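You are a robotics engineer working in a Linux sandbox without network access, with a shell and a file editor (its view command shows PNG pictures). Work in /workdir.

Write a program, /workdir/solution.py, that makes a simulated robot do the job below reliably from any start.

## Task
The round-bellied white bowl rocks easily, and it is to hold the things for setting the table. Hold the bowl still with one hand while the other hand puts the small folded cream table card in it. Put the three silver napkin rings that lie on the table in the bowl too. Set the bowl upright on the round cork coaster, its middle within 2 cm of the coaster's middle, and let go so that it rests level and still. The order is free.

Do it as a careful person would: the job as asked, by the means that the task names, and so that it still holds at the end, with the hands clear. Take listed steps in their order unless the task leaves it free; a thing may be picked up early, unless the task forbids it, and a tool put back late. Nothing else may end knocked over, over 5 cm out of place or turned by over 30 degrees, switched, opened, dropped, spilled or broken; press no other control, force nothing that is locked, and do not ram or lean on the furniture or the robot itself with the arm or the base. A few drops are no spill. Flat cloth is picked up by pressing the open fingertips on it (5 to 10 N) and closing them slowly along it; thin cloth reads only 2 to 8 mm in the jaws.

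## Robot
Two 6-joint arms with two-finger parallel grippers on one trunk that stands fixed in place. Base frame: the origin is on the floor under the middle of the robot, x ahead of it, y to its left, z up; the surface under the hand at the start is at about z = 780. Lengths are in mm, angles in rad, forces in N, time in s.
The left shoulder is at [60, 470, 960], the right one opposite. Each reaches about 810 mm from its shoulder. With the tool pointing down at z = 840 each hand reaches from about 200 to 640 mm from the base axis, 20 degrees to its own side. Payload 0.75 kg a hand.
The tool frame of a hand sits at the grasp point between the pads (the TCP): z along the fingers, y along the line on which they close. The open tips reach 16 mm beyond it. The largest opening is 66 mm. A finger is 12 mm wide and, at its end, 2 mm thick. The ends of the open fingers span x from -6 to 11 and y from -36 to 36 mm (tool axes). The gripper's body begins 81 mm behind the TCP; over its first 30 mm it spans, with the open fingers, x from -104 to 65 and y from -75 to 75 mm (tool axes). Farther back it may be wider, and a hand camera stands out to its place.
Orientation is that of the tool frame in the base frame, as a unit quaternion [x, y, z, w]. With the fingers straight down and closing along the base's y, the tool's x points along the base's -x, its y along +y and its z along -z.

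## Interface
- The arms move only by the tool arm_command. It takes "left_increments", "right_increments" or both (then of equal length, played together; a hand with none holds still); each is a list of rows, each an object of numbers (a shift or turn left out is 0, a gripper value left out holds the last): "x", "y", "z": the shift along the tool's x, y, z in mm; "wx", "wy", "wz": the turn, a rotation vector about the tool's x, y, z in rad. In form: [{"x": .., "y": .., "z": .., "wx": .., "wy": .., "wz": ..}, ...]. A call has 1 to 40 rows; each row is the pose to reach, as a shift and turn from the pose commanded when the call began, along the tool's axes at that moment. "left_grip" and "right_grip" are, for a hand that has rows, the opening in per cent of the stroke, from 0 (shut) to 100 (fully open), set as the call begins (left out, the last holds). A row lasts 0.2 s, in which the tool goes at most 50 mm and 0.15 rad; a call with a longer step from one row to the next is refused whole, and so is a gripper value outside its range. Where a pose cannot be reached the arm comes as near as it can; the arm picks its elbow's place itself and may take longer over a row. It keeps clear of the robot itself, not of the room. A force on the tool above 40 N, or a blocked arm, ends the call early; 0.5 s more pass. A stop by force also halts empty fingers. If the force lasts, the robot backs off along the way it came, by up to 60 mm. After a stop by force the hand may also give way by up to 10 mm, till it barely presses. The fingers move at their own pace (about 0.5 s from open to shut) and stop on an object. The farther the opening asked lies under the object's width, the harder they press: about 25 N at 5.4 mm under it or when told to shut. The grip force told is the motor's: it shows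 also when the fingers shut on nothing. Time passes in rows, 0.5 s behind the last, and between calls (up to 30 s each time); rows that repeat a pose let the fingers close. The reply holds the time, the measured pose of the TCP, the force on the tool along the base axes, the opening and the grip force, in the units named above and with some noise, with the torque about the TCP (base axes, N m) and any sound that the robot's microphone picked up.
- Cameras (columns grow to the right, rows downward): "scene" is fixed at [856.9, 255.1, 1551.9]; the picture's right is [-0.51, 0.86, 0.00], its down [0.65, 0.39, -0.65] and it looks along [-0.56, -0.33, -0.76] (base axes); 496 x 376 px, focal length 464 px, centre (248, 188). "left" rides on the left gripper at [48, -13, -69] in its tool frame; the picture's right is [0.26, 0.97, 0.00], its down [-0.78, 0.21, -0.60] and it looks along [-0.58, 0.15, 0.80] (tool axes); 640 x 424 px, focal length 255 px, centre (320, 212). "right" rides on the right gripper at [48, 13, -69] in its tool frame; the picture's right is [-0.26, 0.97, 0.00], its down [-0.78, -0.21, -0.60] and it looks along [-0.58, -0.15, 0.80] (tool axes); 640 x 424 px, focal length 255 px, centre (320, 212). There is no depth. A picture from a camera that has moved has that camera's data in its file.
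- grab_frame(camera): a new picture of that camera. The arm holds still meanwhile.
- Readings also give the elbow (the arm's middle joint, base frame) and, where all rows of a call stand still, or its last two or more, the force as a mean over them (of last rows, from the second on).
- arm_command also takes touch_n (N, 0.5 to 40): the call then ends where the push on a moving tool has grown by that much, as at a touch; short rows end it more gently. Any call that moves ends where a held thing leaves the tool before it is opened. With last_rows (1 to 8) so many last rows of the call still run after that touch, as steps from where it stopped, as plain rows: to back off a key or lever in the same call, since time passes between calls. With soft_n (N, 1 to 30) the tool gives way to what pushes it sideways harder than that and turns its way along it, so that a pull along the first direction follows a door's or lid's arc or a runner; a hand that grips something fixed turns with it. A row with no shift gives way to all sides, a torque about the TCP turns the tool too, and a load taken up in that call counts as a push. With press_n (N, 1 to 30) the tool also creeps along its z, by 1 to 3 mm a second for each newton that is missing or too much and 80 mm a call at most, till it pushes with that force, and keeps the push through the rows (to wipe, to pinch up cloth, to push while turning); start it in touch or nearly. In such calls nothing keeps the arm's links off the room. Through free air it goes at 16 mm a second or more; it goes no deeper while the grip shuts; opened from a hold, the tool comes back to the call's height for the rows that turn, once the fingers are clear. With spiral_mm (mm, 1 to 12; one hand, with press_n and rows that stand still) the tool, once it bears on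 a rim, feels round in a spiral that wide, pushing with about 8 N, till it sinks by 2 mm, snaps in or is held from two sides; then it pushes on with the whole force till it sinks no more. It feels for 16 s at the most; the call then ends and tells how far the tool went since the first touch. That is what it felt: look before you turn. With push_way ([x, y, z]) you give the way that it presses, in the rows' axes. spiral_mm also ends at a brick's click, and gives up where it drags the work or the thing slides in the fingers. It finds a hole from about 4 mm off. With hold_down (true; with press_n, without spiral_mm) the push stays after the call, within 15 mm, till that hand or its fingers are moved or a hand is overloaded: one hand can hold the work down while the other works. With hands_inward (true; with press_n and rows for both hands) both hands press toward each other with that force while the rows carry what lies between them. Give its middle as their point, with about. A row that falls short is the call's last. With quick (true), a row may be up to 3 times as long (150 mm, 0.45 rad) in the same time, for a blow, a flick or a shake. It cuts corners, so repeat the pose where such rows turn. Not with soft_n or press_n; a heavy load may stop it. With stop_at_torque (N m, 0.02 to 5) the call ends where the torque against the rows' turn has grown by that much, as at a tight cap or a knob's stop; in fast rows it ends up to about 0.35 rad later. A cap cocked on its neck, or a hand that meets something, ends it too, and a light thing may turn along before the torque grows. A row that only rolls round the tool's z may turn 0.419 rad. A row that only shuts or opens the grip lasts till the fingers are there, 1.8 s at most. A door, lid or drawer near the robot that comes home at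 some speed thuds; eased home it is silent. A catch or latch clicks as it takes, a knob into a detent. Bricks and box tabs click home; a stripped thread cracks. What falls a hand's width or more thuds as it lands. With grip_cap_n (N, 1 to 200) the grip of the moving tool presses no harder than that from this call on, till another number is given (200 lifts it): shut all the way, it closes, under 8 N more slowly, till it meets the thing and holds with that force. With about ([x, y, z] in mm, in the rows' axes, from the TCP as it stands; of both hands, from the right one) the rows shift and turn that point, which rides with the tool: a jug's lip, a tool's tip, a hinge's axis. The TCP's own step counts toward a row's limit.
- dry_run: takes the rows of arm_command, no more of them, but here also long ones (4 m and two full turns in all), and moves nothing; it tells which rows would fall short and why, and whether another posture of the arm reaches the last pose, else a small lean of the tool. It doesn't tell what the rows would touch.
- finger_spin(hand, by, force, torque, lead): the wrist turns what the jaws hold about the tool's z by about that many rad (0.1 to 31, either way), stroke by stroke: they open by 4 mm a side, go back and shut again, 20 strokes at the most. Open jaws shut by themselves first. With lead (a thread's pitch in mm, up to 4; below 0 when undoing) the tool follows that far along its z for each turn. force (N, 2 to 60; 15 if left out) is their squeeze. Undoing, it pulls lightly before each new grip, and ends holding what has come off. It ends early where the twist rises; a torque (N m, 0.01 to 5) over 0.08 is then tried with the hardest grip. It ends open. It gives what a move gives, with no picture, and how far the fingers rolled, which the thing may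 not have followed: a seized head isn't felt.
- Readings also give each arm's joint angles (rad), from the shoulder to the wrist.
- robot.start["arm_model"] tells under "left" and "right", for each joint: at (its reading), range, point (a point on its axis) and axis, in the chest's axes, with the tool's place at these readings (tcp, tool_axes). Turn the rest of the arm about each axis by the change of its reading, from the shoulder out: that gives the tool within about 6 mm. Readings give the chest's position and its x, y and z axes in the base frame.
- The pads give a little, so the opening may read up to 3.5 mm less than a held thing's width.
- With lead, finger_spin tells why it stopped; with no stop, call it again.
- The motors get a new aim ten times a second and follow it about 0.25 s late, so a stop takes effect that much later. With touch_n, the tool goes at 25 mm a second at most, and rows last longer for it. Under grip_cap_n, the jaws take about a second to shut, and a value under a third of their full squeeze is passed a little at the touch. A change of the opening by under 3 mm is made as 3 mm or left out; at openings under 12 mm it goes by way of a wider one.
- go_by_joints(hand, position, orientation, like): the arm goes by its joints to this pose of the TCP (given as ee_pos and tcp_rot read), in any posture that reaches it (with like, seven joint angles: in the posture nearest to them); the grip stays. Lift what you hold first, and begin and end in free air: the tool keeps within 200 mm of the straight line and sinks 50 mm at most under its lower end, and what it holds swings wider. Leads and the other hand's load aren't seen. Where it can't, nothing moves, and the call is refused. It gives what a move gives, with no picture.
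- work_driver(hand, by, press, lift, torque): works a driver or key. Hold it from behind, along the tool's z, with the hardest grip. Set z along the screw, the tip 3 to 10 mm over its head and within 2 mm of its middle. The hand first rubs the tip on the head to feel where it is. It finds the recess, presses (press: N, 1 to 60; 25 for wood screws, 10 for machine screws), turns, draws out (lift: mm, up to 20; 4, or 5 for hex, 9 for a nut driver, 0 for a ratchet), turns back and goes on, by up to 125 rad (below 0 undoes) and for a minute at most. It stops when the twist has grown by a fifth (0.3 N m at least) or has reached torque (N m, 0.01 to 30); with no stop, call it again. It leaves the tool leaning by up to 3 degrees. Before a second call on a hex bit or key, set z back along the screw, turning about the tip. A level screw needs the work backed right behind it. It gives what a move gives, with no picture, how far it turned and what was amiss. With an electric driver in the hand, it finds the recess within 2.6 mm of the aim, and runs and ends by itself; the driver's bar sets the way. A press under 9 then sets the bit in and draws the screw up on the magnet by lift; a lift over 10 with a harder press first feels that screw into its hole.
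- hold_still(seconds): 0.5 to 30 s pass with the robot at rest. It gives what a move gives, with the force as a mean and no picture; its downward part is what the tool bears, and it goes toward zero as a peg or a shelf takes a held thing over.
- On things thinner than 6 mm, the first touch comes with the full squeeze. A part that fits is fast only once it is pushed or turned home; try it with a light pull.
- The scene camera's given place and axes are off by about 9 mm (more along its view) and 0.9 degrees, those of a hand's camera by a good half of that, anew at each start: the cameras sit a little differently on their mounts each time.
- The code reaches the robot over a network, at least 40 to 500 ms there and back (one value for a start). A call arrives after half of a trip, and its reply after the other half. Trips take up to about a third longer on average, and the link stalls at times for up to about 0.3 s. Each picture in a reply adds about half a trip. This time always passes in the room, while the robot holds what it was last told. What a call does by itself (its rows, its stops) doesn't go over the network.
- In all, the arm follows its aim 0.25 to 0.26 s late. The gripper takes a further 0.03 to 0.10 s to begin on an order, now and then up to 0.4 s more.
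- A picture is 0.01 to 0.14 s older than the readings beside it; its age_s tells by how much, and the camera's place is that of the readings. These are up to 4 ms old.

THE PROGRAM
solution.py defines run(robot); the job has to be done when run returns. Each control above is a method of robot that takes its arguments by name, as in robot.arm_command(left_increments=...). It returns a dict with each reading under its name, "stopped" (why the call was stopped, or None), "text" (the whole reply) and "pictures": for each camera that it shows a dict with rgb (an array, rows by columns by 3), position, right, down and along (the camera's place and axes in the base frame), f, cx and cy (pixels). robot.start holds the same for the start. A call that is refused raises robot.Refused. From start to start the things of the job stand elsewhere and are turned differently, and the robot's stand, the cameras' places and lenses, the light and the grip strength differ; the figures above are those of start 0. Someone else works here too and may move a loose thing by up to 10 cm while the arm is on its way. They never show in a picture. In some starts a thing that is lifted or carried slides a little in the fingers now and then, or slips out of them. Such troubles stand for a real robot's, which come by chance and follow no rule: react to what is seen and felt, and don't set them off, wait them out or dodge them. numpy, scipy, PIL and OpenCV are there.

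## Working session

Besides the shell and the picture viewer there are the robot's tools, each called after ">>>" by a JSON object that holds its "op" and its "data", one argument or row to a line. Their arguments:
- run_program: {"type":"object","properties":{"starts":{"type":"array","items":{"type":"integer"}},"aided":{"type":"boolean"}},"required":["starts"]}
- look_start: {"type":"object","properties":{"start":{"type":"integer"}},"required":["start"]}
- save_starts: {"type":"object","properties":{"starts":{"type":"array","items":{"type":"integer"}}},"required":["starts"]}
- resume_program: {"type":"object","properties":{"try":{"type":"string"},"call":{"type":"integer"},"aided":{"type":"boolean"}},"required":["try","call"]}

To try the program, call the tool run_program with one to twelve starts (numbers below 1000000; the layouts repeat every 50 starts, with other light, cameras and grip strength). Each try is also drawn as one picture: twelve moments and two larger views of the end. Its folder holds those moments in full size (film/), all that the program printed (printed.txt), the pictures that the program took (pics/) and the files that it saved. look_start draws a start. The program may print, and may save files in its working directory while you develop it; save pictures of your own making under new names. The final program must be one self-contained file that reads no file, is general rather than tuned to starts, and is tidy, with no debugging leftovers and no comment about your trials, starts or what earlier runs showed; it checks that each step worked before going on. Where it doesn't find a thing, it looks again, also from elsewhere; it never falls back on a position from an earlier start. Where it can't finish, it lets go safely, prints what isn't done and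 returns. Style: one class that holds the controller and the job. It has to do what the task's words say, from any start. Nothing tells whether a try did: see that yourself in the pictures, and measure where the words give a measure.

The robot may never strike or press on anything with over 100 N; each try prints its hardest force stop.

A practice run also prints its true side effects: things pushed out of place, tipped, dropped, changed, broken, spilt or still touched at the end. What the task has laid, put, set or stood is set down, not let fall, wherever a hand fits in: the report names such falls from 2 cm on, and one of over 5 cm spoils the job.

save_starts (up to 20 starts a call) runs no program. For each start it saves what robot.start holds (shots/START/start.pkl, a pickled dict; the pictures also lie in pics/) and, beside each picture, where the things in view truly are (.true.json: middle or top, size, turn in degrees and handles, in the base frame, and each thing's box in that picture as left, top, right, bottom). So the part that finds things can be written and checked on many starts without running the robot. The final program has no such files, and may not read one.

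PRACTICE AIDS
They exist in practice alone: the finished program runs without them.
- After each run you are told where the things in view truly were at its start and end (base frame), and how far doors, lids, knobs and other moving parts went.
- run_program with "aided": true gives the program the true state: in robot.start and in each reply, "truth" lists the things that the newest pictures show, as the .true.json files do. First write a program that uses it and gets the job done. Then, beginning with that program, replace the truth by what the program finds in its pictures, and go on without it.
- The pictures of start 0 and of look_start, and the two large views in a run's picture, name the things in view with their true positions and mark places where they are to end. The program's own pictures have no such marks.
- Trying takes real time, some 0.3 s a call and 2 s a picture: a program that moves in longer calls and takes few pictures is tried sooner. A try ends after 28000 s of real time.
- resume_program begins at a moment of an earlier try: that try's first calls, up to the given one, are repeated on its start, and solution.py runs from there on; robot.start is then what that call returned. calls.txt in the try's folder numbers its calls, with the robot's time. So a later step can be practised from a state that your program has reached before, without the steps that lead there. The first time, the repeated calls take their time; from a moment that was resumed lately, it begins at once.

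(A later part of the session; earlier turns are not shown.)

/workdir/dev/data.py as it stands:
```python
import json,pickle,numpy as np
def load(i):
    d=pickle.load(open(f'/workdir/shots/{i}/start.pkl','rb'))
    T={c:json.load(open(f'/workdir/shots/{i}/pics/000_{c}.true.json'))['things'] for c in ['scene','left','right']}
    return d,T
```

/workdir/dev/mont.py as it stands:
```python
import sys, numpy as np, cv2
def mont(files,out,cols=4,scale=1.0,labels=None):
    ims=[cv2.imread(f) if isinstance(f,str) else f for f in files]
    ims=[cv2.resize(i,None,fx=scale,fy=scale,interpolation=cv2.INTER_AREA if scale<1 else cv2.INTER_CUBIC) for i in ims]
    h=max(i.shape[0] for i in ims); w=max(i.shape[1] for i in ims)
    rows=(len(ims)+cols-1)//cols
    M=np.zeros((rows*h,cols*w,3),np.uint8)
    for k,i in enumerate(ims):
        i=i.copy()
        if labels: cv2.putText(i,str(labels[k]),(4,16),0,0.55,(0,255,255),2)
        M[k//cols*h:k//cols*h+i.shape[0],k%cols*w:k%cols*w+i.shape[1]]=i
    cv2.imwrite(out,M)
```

View /workdir/dev/m.png

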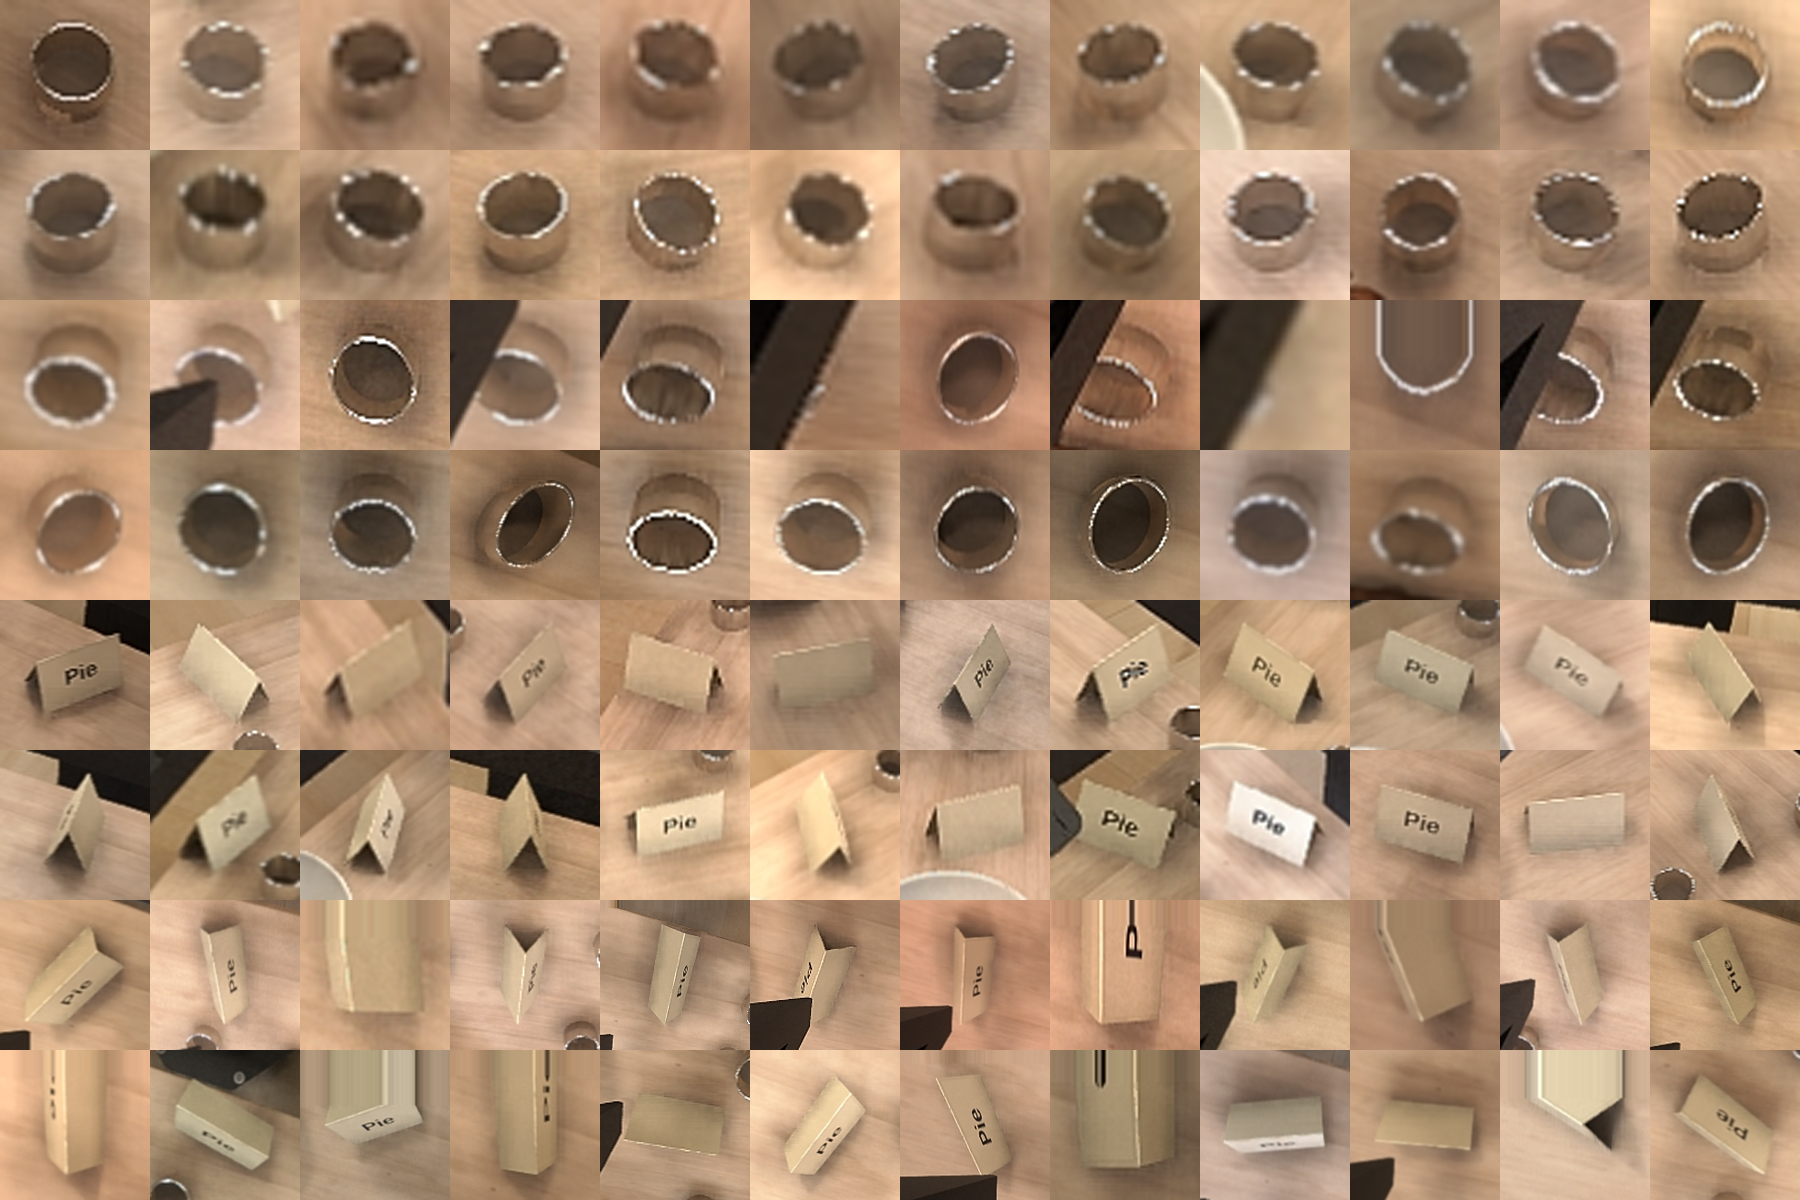

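```bash
cd /workdir; cat > dev/feat.py <<'E'
import sys; sys.path.insert(0,'/workdir/dev')
from mont import mont
from data import load
import cv2,numpy as np
def proj(p,X):
    d=np.asarray(X,float)-p['position']; z=d@p['along']
    return np.stack([p['cx']+p['f']*(d@p['right'])/z,p['cy']+p['f']*(d@p['down'])/z],-1)
def chroma(p):
    L=np.log(cv2.GaussianBlur(p['rgb'].astype(np.float32),(0,0),0.8)+6)
    g=np.stack(np.meshgrid(np.arange(280,600,8),np.arange(-400,350,8),[780]),-1).reshape(-1,3)
    uv=proj(p,g).round().astype(int); H,W=L.shape[:2]
    uv=uv[(uv[:,0]>=0)&(uv[:,0]<W)&(uv[:,1]>=0)&(uv[:,1]<H)]
    s=L[uv[:,1],uv[:,0]]; s=s[s.mean(1)>np.log(75)]
    lum=L.mean(2); warm=L[...,0]-L[...,2]; green=L[...,1]-(0.6*L[...,0]+0.4*L[...,2])
    return lum-np.median(s.mean(1)), warm-np.median(s[:,0]-s[:,2]), green-np.median(s[:,1]-0.6*s[:,0]-0.4*s[:,2])
if __name__=='__main__':
    ims=[]
    for i,c in [(5,'scene'),(17,'scene'),(2,'scene'),(27,'scene'),(9,'left')]:
        d,T=load(i); p=d['pictures'][c]
        l,w,g=chroma(p)
        f=lambda a,s: cv2.cvtColor(np.clip(128+a*s,0,255).astype(np.uint8),cv2.COLOR_GRAY2BGR)
        ims+=[cv2.resize(a,(496,376)) for a in [p['rgb'][:,:,::-1].copy(),f(w,350),f(g,1300)]]
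    mont(ims,'/workdir/dev/m.png',3,0.85)
E
python3 dev/feat.py
```

```text
(no output)
```

View /workdir/dev/m.png

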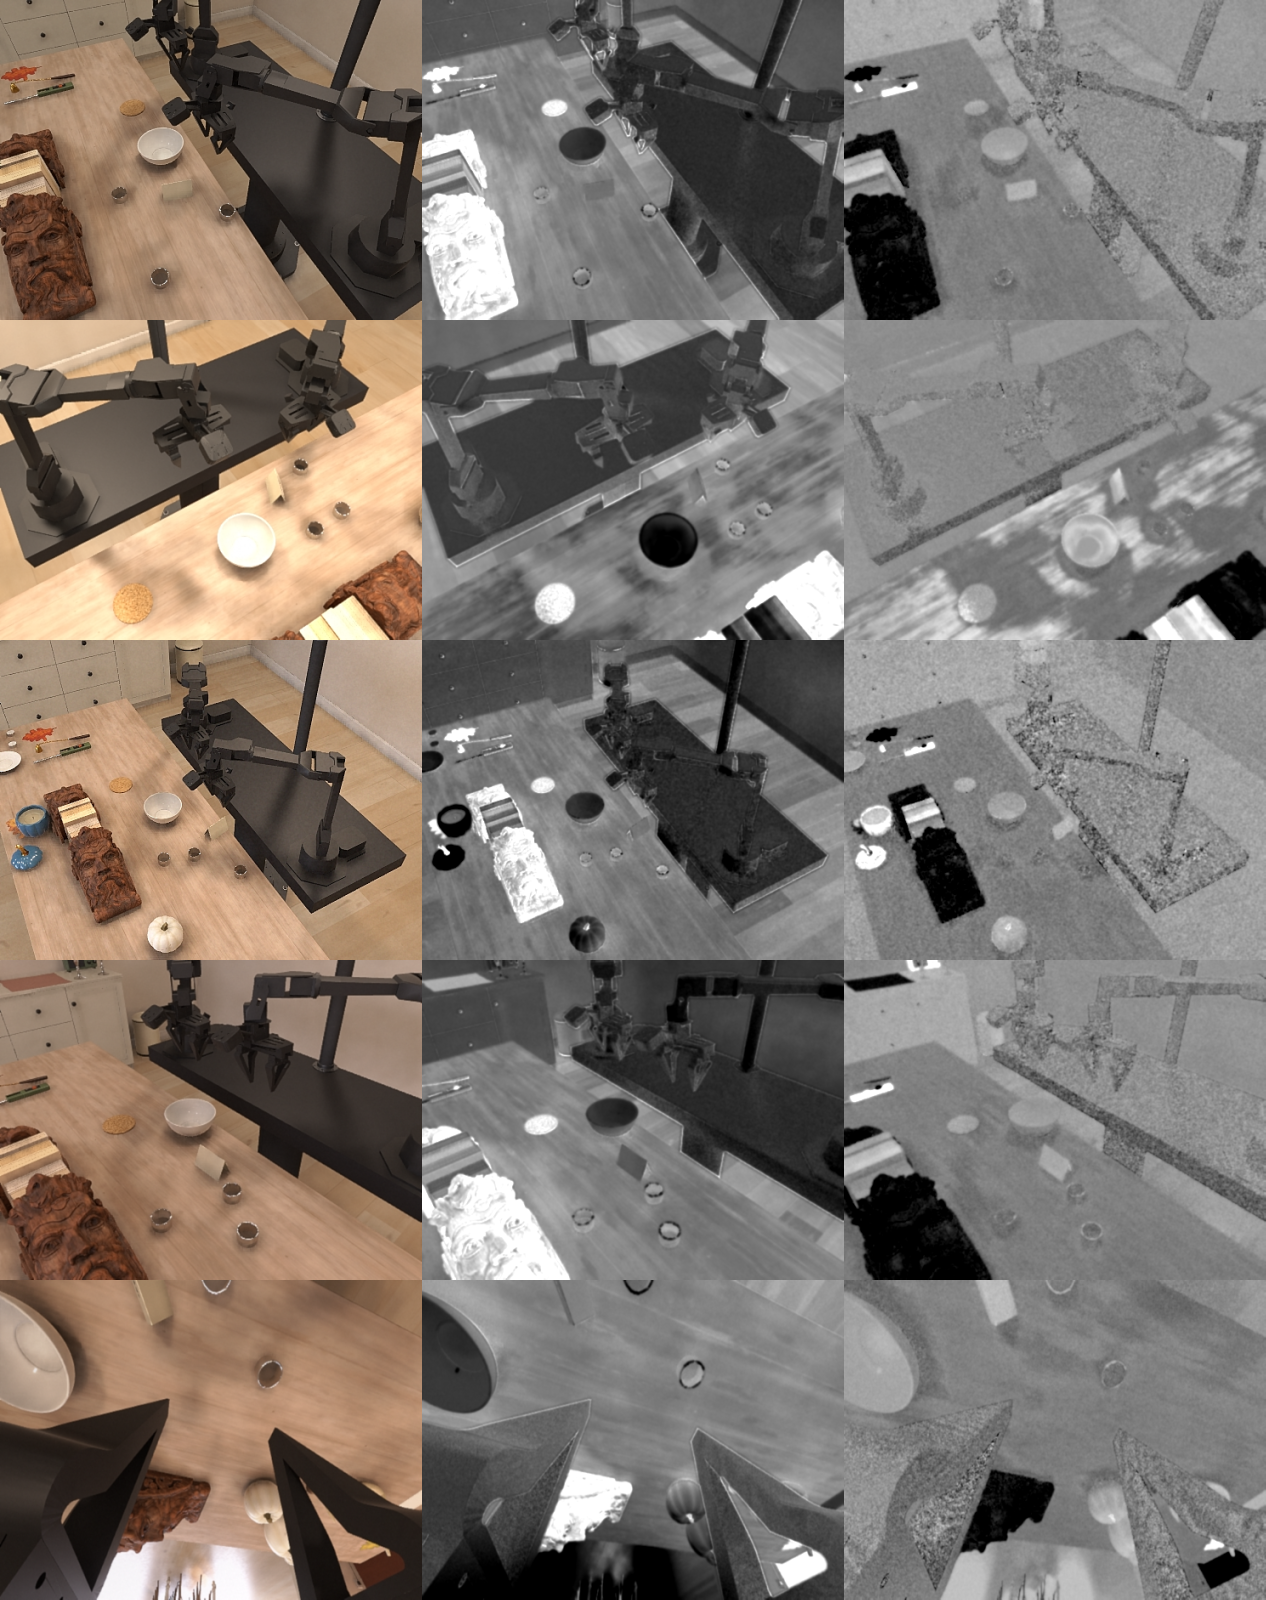

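```bash
cd /workdir; python3 -c "
import sys; sys.path.insert(0,'dev')
from mont import mont
from data import load
import cv2,numpy as np
ims=[]
for c in ['left','right']:
    acc=0
    for i in range(40):
        d,T=load(i); g=d['pictures'][c]['rgb'].astype(float)
        acc=acc+(g.max(2)<70)
    ims.append(cv2.cvtColor((255-acc/40*255).astype(np.uint8),cv2.COLOR_GRAY2BGR))
for i in [1,17,4,8]:
    d,T=load(i); g=d['pictures']['left']['rgb'][:,:,::-1]
    ims.append((255*(g/255.)**0.5).astype(np.uint8))
mont(ims,'dev/m.png',2,1.3)
"
```

```text
(no output)
```

View /workdir/dev/m.png

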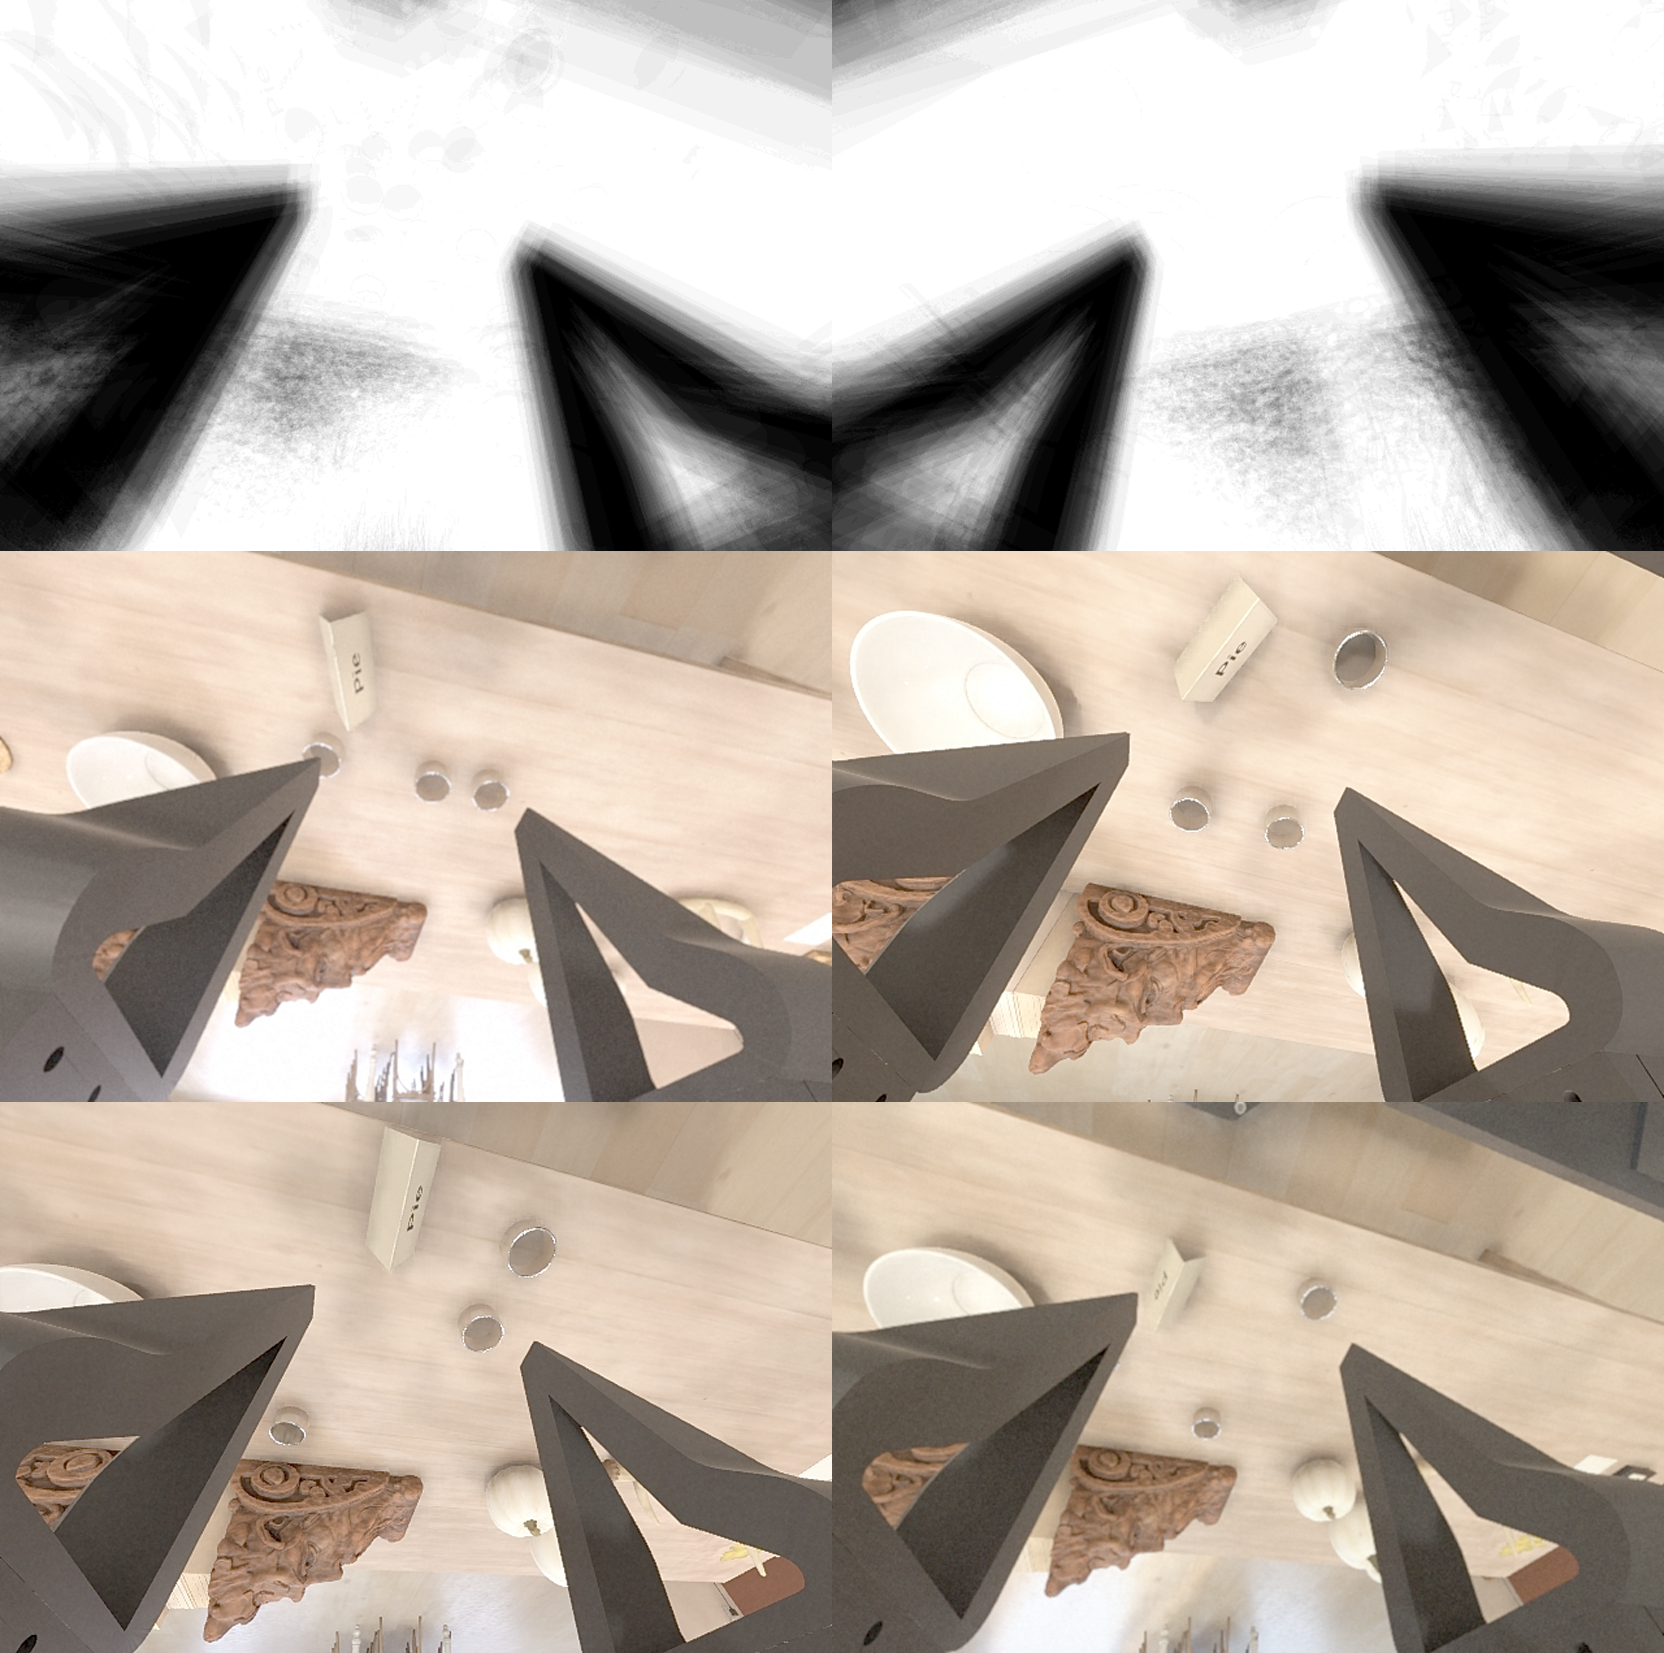

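```bash
cd /workdir; cat > dev/base.py <<'E'
import numpy as np, pickle, time
from scipy.spatial.transform import Rotation as Rot
SH={'left':np.array([60,470,960.]),'right':np.array([60,-470,960.])}
def pose(r,h): return np.array(r[h+'_ee_pos'],float), Rot.from_quat(r[h+'_tcp_rot']).as_matrix()
def Rz(a): return Rot.from_euler('z',a).as_matrix()
def down(yaw=0.0,tilt=0.0,roll=0.0):
    return Rz(yaw)@Rot.from_euler('y',-tilt).as_matrix()@np.diag([-1.,1,-1])@Rz(roll)
def natural(h,p,tilt=None,roll=0):
    d=p-SH[h]; yaw=np.arctan2(d[1],d[0])
    if tilt is None:
        for tilt in np.radians(np.arange(0,60,2)):
            if np.linalg.norm(p-200*down(yaw,tilt)[:,2]-SH[h])<585: break
    return down(yaw,tilt,roll)
def rows_to(p,R,p1,R1,step=35,astep=0.12,extra=0):
    d=R.T@(p1-p); w=Rot.from_matrix(R.T@R1).as_rotvec()
    n=int(max(1,np.ceil(np.linalg.norm(d)/step),np.ceil(np.linalg.norm(w)/astep)))
    rows=[dict(zip(['x','y','z','wx','wy','wz'],map(float,np.r_[d,w]*min(1,(i+1)/n)))) for i in range(n+extra)]
    return rows
def truth(r,name): return [t for t in r['truth'] if t['name']==name]
class Bot:
    def __init__(s,robot):
        s.robot=robot; s.r=robot.start; s.log=[]
        s.cmd={h:pose(s.r,h) for h in SH}
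    def go(s,h,p=None,R=None,grip=None,step=35,extra=1,**kw):
        p0,R0=s.cmd[h]
        p=p0 if p is None else np.array(p,float); R=R0 if R is None else R
        a={h+'_increments':rows_to(p0,R0,p,R,step=step,extra=extra)}
        if grip is not None: a[h+'_grip']=grip
        s.r=s.robot.arm_command(**a,**kw); s.cmd[h]=(p,R)
        if s.r['stopped']: print('STOP',s.r['stopped']); s.cmd[h]=pose(s.r,h)
        return s.r
    def shot(s,c,tag=''):
        g=s.robot.grab_frame(camera=c)
        s.log.append(dict(tag=tag,cam=c,pic=g['pictures'][c],truth=g.get('truth'),r={k:v for k,v in s.r.items() if k not in('pictures','truth')},cmd=dict(s.cmd)))
        return g
    def save(s): pickle.dump(s.log,open('log.pkl','wb'))
E
cat dev/base.py > solution.py; cat >> solution.py <<'E'
def run(robot):
    b=Bot(robot); r=robot.start
    rings=[np.array(t['centre']) for t in truth(r,'napkin ring')]
    card=truth(r,'table card')[0]; bowl=np.array(truth(r,'cereal bowl')[0]['centre'])
    co=np.array([t['top'] for t in truth(r,'coaster') if 'top' in t][0])
    b.go('left',[300,400,980],down(0)); b.go('right',[300,-500,980],down(0))
    b.shot('scene','clear')
    for h in SH:
        for g in [100,65,30,0]:
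            b.go(h,grip=g,extra=4); b.shot(h,f'open{g}')
        b.go(h,grip=100)
    for c in rings:
        R=natural('left',c)
        b.go('left',c-np.array([0,0,-160.])-30*R[:,2],R); b.shot('left','ring_far')
        b.go('left',c-90*R[:,2],R); b.shot('left','ring_mid')
        b.go('left',c-50*R[:,2],R); b.shot('left','ring_near')
        b.go('left',c-np.array([0,0,-160.])-30*R[:,2],R)
    c=np.array(card['handles'][0]); y=np.radians((card['yaw']+90+30)%180-90-30)
    R=down(y)
    for d in [130,80,40]:
        b.go('left',c+[0,0,d],R); b.shot('left',f'card{d}')
    b.go('left',c+[0,0,150],R)
    R=natural('left',bowl,np.radians(25))
    p=bowl+[0,0,50]-90*R[:,2]
    if np.linalg.norm(p-200*R[:,2]-SH['left'])<600:
        b.go('left',p+[0,0,40],R); b.go('left',p,R); b.shot('left','bowl')
    b.go('left',[300,400,980],down(0))
    R=natural('right',bowl,np.radians(15))
    b.go('right',bowl+[0,0,190],R); b.shot('right','bowl_top')
    for ang in [-90,-120]:
        u=np.array([np.cos(np.radians(ang)),np.sin(np.radians(ang)),0])
        R=Rz(np.radians(ang+90))@Rot.from_euler('x',np.radians(25)).as_matrix()@down()
        g=bowl+72*u+[0,0,26]
        b.go('right',g-130*R[:,2],R); b.shot('right','rim130')
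        b.go('right',g-50*R[:,2],R); b.shot('right','rim50')
        b.go('right',g-130*R[:,2],R)
    R=natural('right',co)
    b.go('right',co+[0,0,170],R); b.shot('right','coaster')
    b.save()
E
```

```text
(no output)
```

>>> {"op": "run_program", "data": {
  "starts": [0,1,4,6,17,24],
  "aided": true
}}

```text
start 0: the program ran to its end; ended at 76 s after 64 calls; force stops 0; side effects: none; picture: runs/004_start0/film.png
truly, at the start (base frame, mm): cereal bowl middle [498.0, -91.0, 814.0], turned 91.0 degrees; table card middle [304.0, 31.0, 808.0], turned 145.0 degrees; bowl top [498.0, -91.0, 788.0], turned 91.0 degrees; napkin ring middle [541.0, 108.0, 794.0], turned -109.0 degrees; napkin ring middle [277.0, 144.0, 794.0], turned 110.0 degrees; napkin ring middle [441.0, 264.0, 794.0], turned -17.0 degrees; coaster top [451.0, -318.0, 786.0], turned -117.0 degrees; coaster middle [451.0, -318.0, 783.0], turned -117.0 degrees
truly, at the end (base frame, mm): cereal bowl middle [498.0, -91.0, 814.0], turned 91.0 degrees; table card middle [304.0, 31.0, 808.0], turned 145.0 degrees; bowl top [498.0, -91.0, 788.0], turned 91.0 degrees; napkin ring middle [541.0, 108.0, 794.0], turned -109.0 degrees; napkin ring middle [277.0, 144.0, 794.0], turned 110.0 degrees; napkin ring middle [441.0, 264.0, 794.0], turned -17.0 degrees; coaster top [451.0, -318.0, 786.0], turned -117.0 degrees; coaster middle [451.0, -318.0, 783.0], turned -117.0 degrees; brown carved bookend middle [746.0, -323.0, 878.0], turned 0.0 degrees; thin coverless book middle [743.0, -189.0, 865.0], turned 0.0 degrees; glue-stained coverless book middle [741.0, -160.0, 860.0], turned 0.0 degrees; tall coverless book middle [743.0, -128.0, 864.0], turned 0.0 degrees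; short pale coverless book middle [743.0, -99.0, 854.0], turned 0.0 degrees; short tan coverless book middle [742.0, -66.0, 853.0], turned 0.0 degrees
truly, parts that move: lighter gas slider slides from 0 (shut) to 12 (open) mm: 0 at the start, 0 to 0 on the way, 0 at the end

start 1: the program ran to its end; ended at 79 s after 64 calls; force stops 0; side effects: none; picture: runs/004_start1/film.png
truly, at the start (base frame, mm): cereal bowl middle [518.0, -103.0, 814.0], turned -125.0 degrees; table card middle [351.0, 98.0, 808.0], turned -166.0 degrees; bowl top [518.0, -103.0, 788.0], turned -125.0 degrees; napkin ring middle [451.0, 77.0, 794.0], turned 135.0 degrees; napkin ring middle [455.0, 279.0, 794.0], turned -114.0 degrees; napkin ring middle [459.0, 208.0, 794.0], turned -85.0 degrees; coaster top [530.0, -354.0, 786.0], turned 175.0 degrees
truly, at the end (base frame, mm): cereal bowl middle [518.0, -103.0, 814.0], turned -125.0 degrees; table card middle [351.0, 98.0, 808.0], turned -166.0 degrees; bowl top [518.0, -103.0, 788.0], turned -125.0 degrees; napkin ring middle [451.0, 77.0, 794.0], turned 135.0 degrees; napkin ring middle [455.0, 279.0, 794.0], turned -114.0 degrees; napkin ring middle [459.0, 208.0, 794.0], turned -85.0 degrees; coaster top [530.0, -354.0, 786.0], turned 175.0 degrees; coaster middle [530.0, -354.0, 783.0], turned 175.0 degrees; brown carved bookend middle [796.0, -273.0, 878.0], turned 0.0 degrees; thin coverless book middle [793.0, -139.0, 865.0], turned 0.0 degrees; glue-stained coverless book middle [791.0, -110.0, 860.0], turned 0.0 degrees; green candle lighter middle [725.0, -677.0, 790.0], turned 0.0 degrees; tall coverless book middle [793.0, -78.0, 864.0], turned 0.0 degrees; lighter trigger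 middle [691.0, -682.0, 789.0], slid to -0.0 (shut 0.0, open 9.0); short pale coverless book middle [793.0, -49.0, 854.0], turned 0.0 degrees; medium white pumpkin middle [695.0, 415.0, 833.0], turned -172.0 degrees
truly, parts that move: lighter gas slider slides from 0 (shut) to 12 (open) mm: 0 at the start, 0 to 0 on the way, 0 at the end; lighter trigger slides from 0 (shut) to 9 (open) mm: -0 at the start, -0 to -0 on the way, -0 at the end

start 4: the program ran to its end; ended at 81 s after 64 calls; force stops 0; side effects: none; picture: runs/004_start4/film.png
truly, at the start (base frame, mm): cereal bowl middle [496.0, -108.0, 814.0], turned -152.0 degrees; table card middle [329.0, 149.0, 808.0], turned 178.0 degrees; bowl top [496.0, -108.0, 788.0], turned -152.0 degrees; napkin ring middle [616.0, 60.0, 794.0], turned 172.0 degrees; napkin ring middle [343.0, 271.0, 794.0], turned 176.0 degrees; napkin ring middle [431.0, 256.0, 794.0], turned -145.0 degrees; coaster top [572.0, -281.0, 786.0], turned -171.0 degrees
truly, at the end (base frame, mm): cereal bowl middle [496.0, -108.0, 814.0], turned -152.0 degrees; table card middle [329.0, 149.0, 808.0], turned 178.0 degrees; bowl top [496.0, -108.0, 788.0], turned -152.0 degrees; napkin ring middle [642.0, -23.0, 794.0], turned 173.0 degrees; napkin ring middle [343.0, 271.0, 794.0], turned 176.0 degrees; napkin ring middle [431.0, 256.0, 794.0], turned -145.0 degrees; coaster top [572.0, -281.0, 786.0], turned -171.0 degrees; coaster middle [572.0, -281.0, 783.0], turned -171.0 degrees; brown carved bookend middle [796.0, -273.0, 878.0], turned 0.0 degrees; thin coverless book middle [793.0, -139.0, 865.0], turned 0.0 degrees; glue-stained coverless book middle [791.0, -110.0, 860.0], turned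 0.0 degrees; tall coverless book middle [793.0, -78.0, 864.0], turned 0.0 degrees; short pale coverless book middle [793.0, -49.0, 854.0], turned 0.0 degrees; short tan coverless book middle [792.0, -16.0, 853.0], turned 0.0 degrees; blue pumpkin candle middle [942.0, -258.0, 820.0], turned 0.0 degrees; medium white pumpkin middle [695.0, 415.0, 833.0], turned -172.0 degrees
truly, parts that move: lighter gas slider slides from 0 (shut) to 12 (open) mm: 0 at the start, 0 to 0 on the way, 0 at the end

start 6: the program ran to its end; ended at 71 s after 64 calls; force stops 0; side effects: none; picture: runs/004_start6/film.png
truly, at the start (base frame, mm): cereal bowl middle [347.0, -179.0, 814.0], turned 60.0 degrees; table card middle [398.0, 19.0, 808.0], turned -178.0 degrees; bowl top [347.0, -179.0, 788.0], turned 60.0 degrees; napkin ring middle [523.0, -107.0, 794.0], turned -57.0 degrees; napkin ring middle [332.0, 155.0, 794.0], turned 97.0 degrees; napkin ring middle [406.0, 209.0, 794.0], turned 99.0 degrees; coaster top [295.0, -368.0, 786.0], turned -62.0 degrees; coaster middle [295.0, -368.0, 783.0], turned -62.0 degrees; dark carved bookend middle [739.0, 74.0, 878.0], turned -180.0 degrees
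truly, at the end (base frame, mm): cereal bowl middle [347.0, -179.0, 814.0], turned 60.0 degrees; table card middle [398.0, 19.0, 808.0], turned -178.0 degrees; bowl top [347.0, -179.0, 788.0], turned 60.0 degrees; napkin ring middle [523.0, -107.0, 794.0], turned -57.0 degrees; napkin ring middle [332.0, 155.0, 794.0], turned 97.0 degrees; napkin ring middle [406.0, 209.0, 794.0], turned 99.0 degrees; coaster top [295.0, -368.0, 786.0], turned -62.0 degrees; coaster middle [295.0, -368.0, 783.0], turned -62.0 degrees; medium white pumpkin middle [645.0, 365.0, 833.0], turned -172.0 degrees; shed antler middle [591.0, 662.0, 861.0], turned 84.0 degrees

start 17: the program ran to its end; ended at 104 s after 67 calls; force stops 0; side effects: none; picture: runs/004_start17/film.png
truly, at the start (base frame, mm): cereal bowl middle [431.0, -93.0, 814.0], turned -146.0 degrees; table card middle [324.0, 93.0, 808.0], turned 155.0 degrees; bowl top [431.0, -93.0, 788.0], turned -146.0 degrees; napkin ring middle [491.0, 100.0, 794.0], turned 55.0 degrees; napkin ring middle [300.0, 205.0, 794.0], turned 5.0 degrees; napkin ring middle [483.0, 207.0, 794.0], turned 69.0 degrees; coaster top [405.0, -415.0, 786.0], turned -105.0 degrees; coaster middle [405.0, -415.0, 783.0], turned -105.0 degrees
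truly, at the end (base frame, mm): cereal bowl middle [431.0, -93.0, 814.0], turned -146.0 degrees; table card middle [324.0, 93.0, 808.0], turned 155.0 degrees; bowl top [431.0, -93.0, 788.0], turned -146.0 degrees; napkin ring middle [491.0, 100.0, 794.0], turned 55.0 degrees; napkin ring middle [300.0, 205.0, 794.0], turned 5.0 degrees; napkin ring middle [483.0, 207.0, 794.0], turned 69.0 degrees; coaster top [405.0, -415.0, 786.0], turned -105.0 degrees; coaster middle [405.0, -415.0, 783.0], turned -105.0 degrees; green candle lighter middle [675.0, -677.0, 790.0], turned 0.0 degrees; medium white pumpkin middle [645.0, 415.0, 833.0], turned -172.0 degrees; brown carved bookend middle [746.0, -273.0, 878.0], turned 0.0 degrees; brass candle snuffer middle [646.0, -755.0, 798.0], turned 0.0 degrees; thin coverless book middle [743.0, -139.0, 865.0], turned 0.0 degrees
truly, parts that move: lighter gas slider slides from 0 (shut) to 12 (open) mm: 0 at the start, 0 to 0 on the way, 0 at the end

start 24: the program ran to its end; ended at 75 s after 64 calls; force stops 0; side effects: none; picture: runs/004_start24/film.png
truly, at the start (base frame, mm): cereal bowl middle [498.0, -142.0, 814.0], turned 54.0 degrees; table card middle [377.0, 36.0, 808.0], turned 85.0 degrees; bowl top [498.0, -142.0, 788.0], turned 54.0 degrees; napkin ring middle [623.0, 50.0, 794.0], turned -3.0 degrees; napkin ring middle [517.0, 107.0, 794.0], turned -71.0 degrees; napkin ring middle [426.0, 201.0, 794.0], turned 48.0 degrees; coaster top [458.0, -456.0, 786.0], turned 155.0 degrees; coaster middle [458.0, -456.0, 783.0], turned 155.0 degrees
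truly, at the end (base frame, mm): cereal bowl middle [498.0, -142.0, 814.0], turned 54.0 degrees; table card middle [377.0, 36.0, 808.0], turned 85.0 degrees; bowl top [498.0, -142.0, 788.0], turned 54.0 degrees; napkin ring middle [623.0, 50.0, 794.0], turned -3.0 degrees; napkin ring middle [517.0, 107.0, 794.0], turned -71.0 degrees; napkin ring middle [426.0, 201.0, 794.0], turned 48.0 degrees; coaster top [458.0, -456.0, 786.0], turned 155.0 degrees; coaster middle [458.0, -456.0, 783.0], turned 155.0 degrees; green candle lighter middle [725.0, -727.0, 790.0], turned 0.0 degrees; brown carved bookend middle [796.0, -323.0, 878.0], turned 0.0 degrees; thin coverless book middle [793.0, -189.0, 865.0], turned 0.0 degrees; brass candle snuffer middle [696.0, -805.0, 798.0], turned 0.0 degrees
truly, parts that move: lighter gas slider slides from 0 (shut) to 12 (open) mm: 0 at the start, 0 to 0 on the way, 0 at the end
```

```bash
cd /workdir; ls runs/004_start24; cat > dev/show.py <<'E'
import sys,pickle; sys.path.insert(0,'/workdir/dev')
from mont import mont
L=pickle.load(open(sys.argv[1],'rb'))
idx=eval(sys.argv[2]) if len(sys.argv)>2 else range(len(L))
mont([L[i]['pic']['rgb'][:,:,::-1].copy() for i in idx],'/workdir/dev/m.png',int(sys.argv[3]) if len(sys.argv)>3 else 5,float(sys.argv[4]) if len(sys.argv)>4 else 0.55,[f"{i} {L[i]['tag']}" for i in idx])
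E
python3 dev/show.py runs/004_start24/log.pkl
```

```text
calls.txt
film
film.png
log.pkl
pics
printed.txt
solution.py
```

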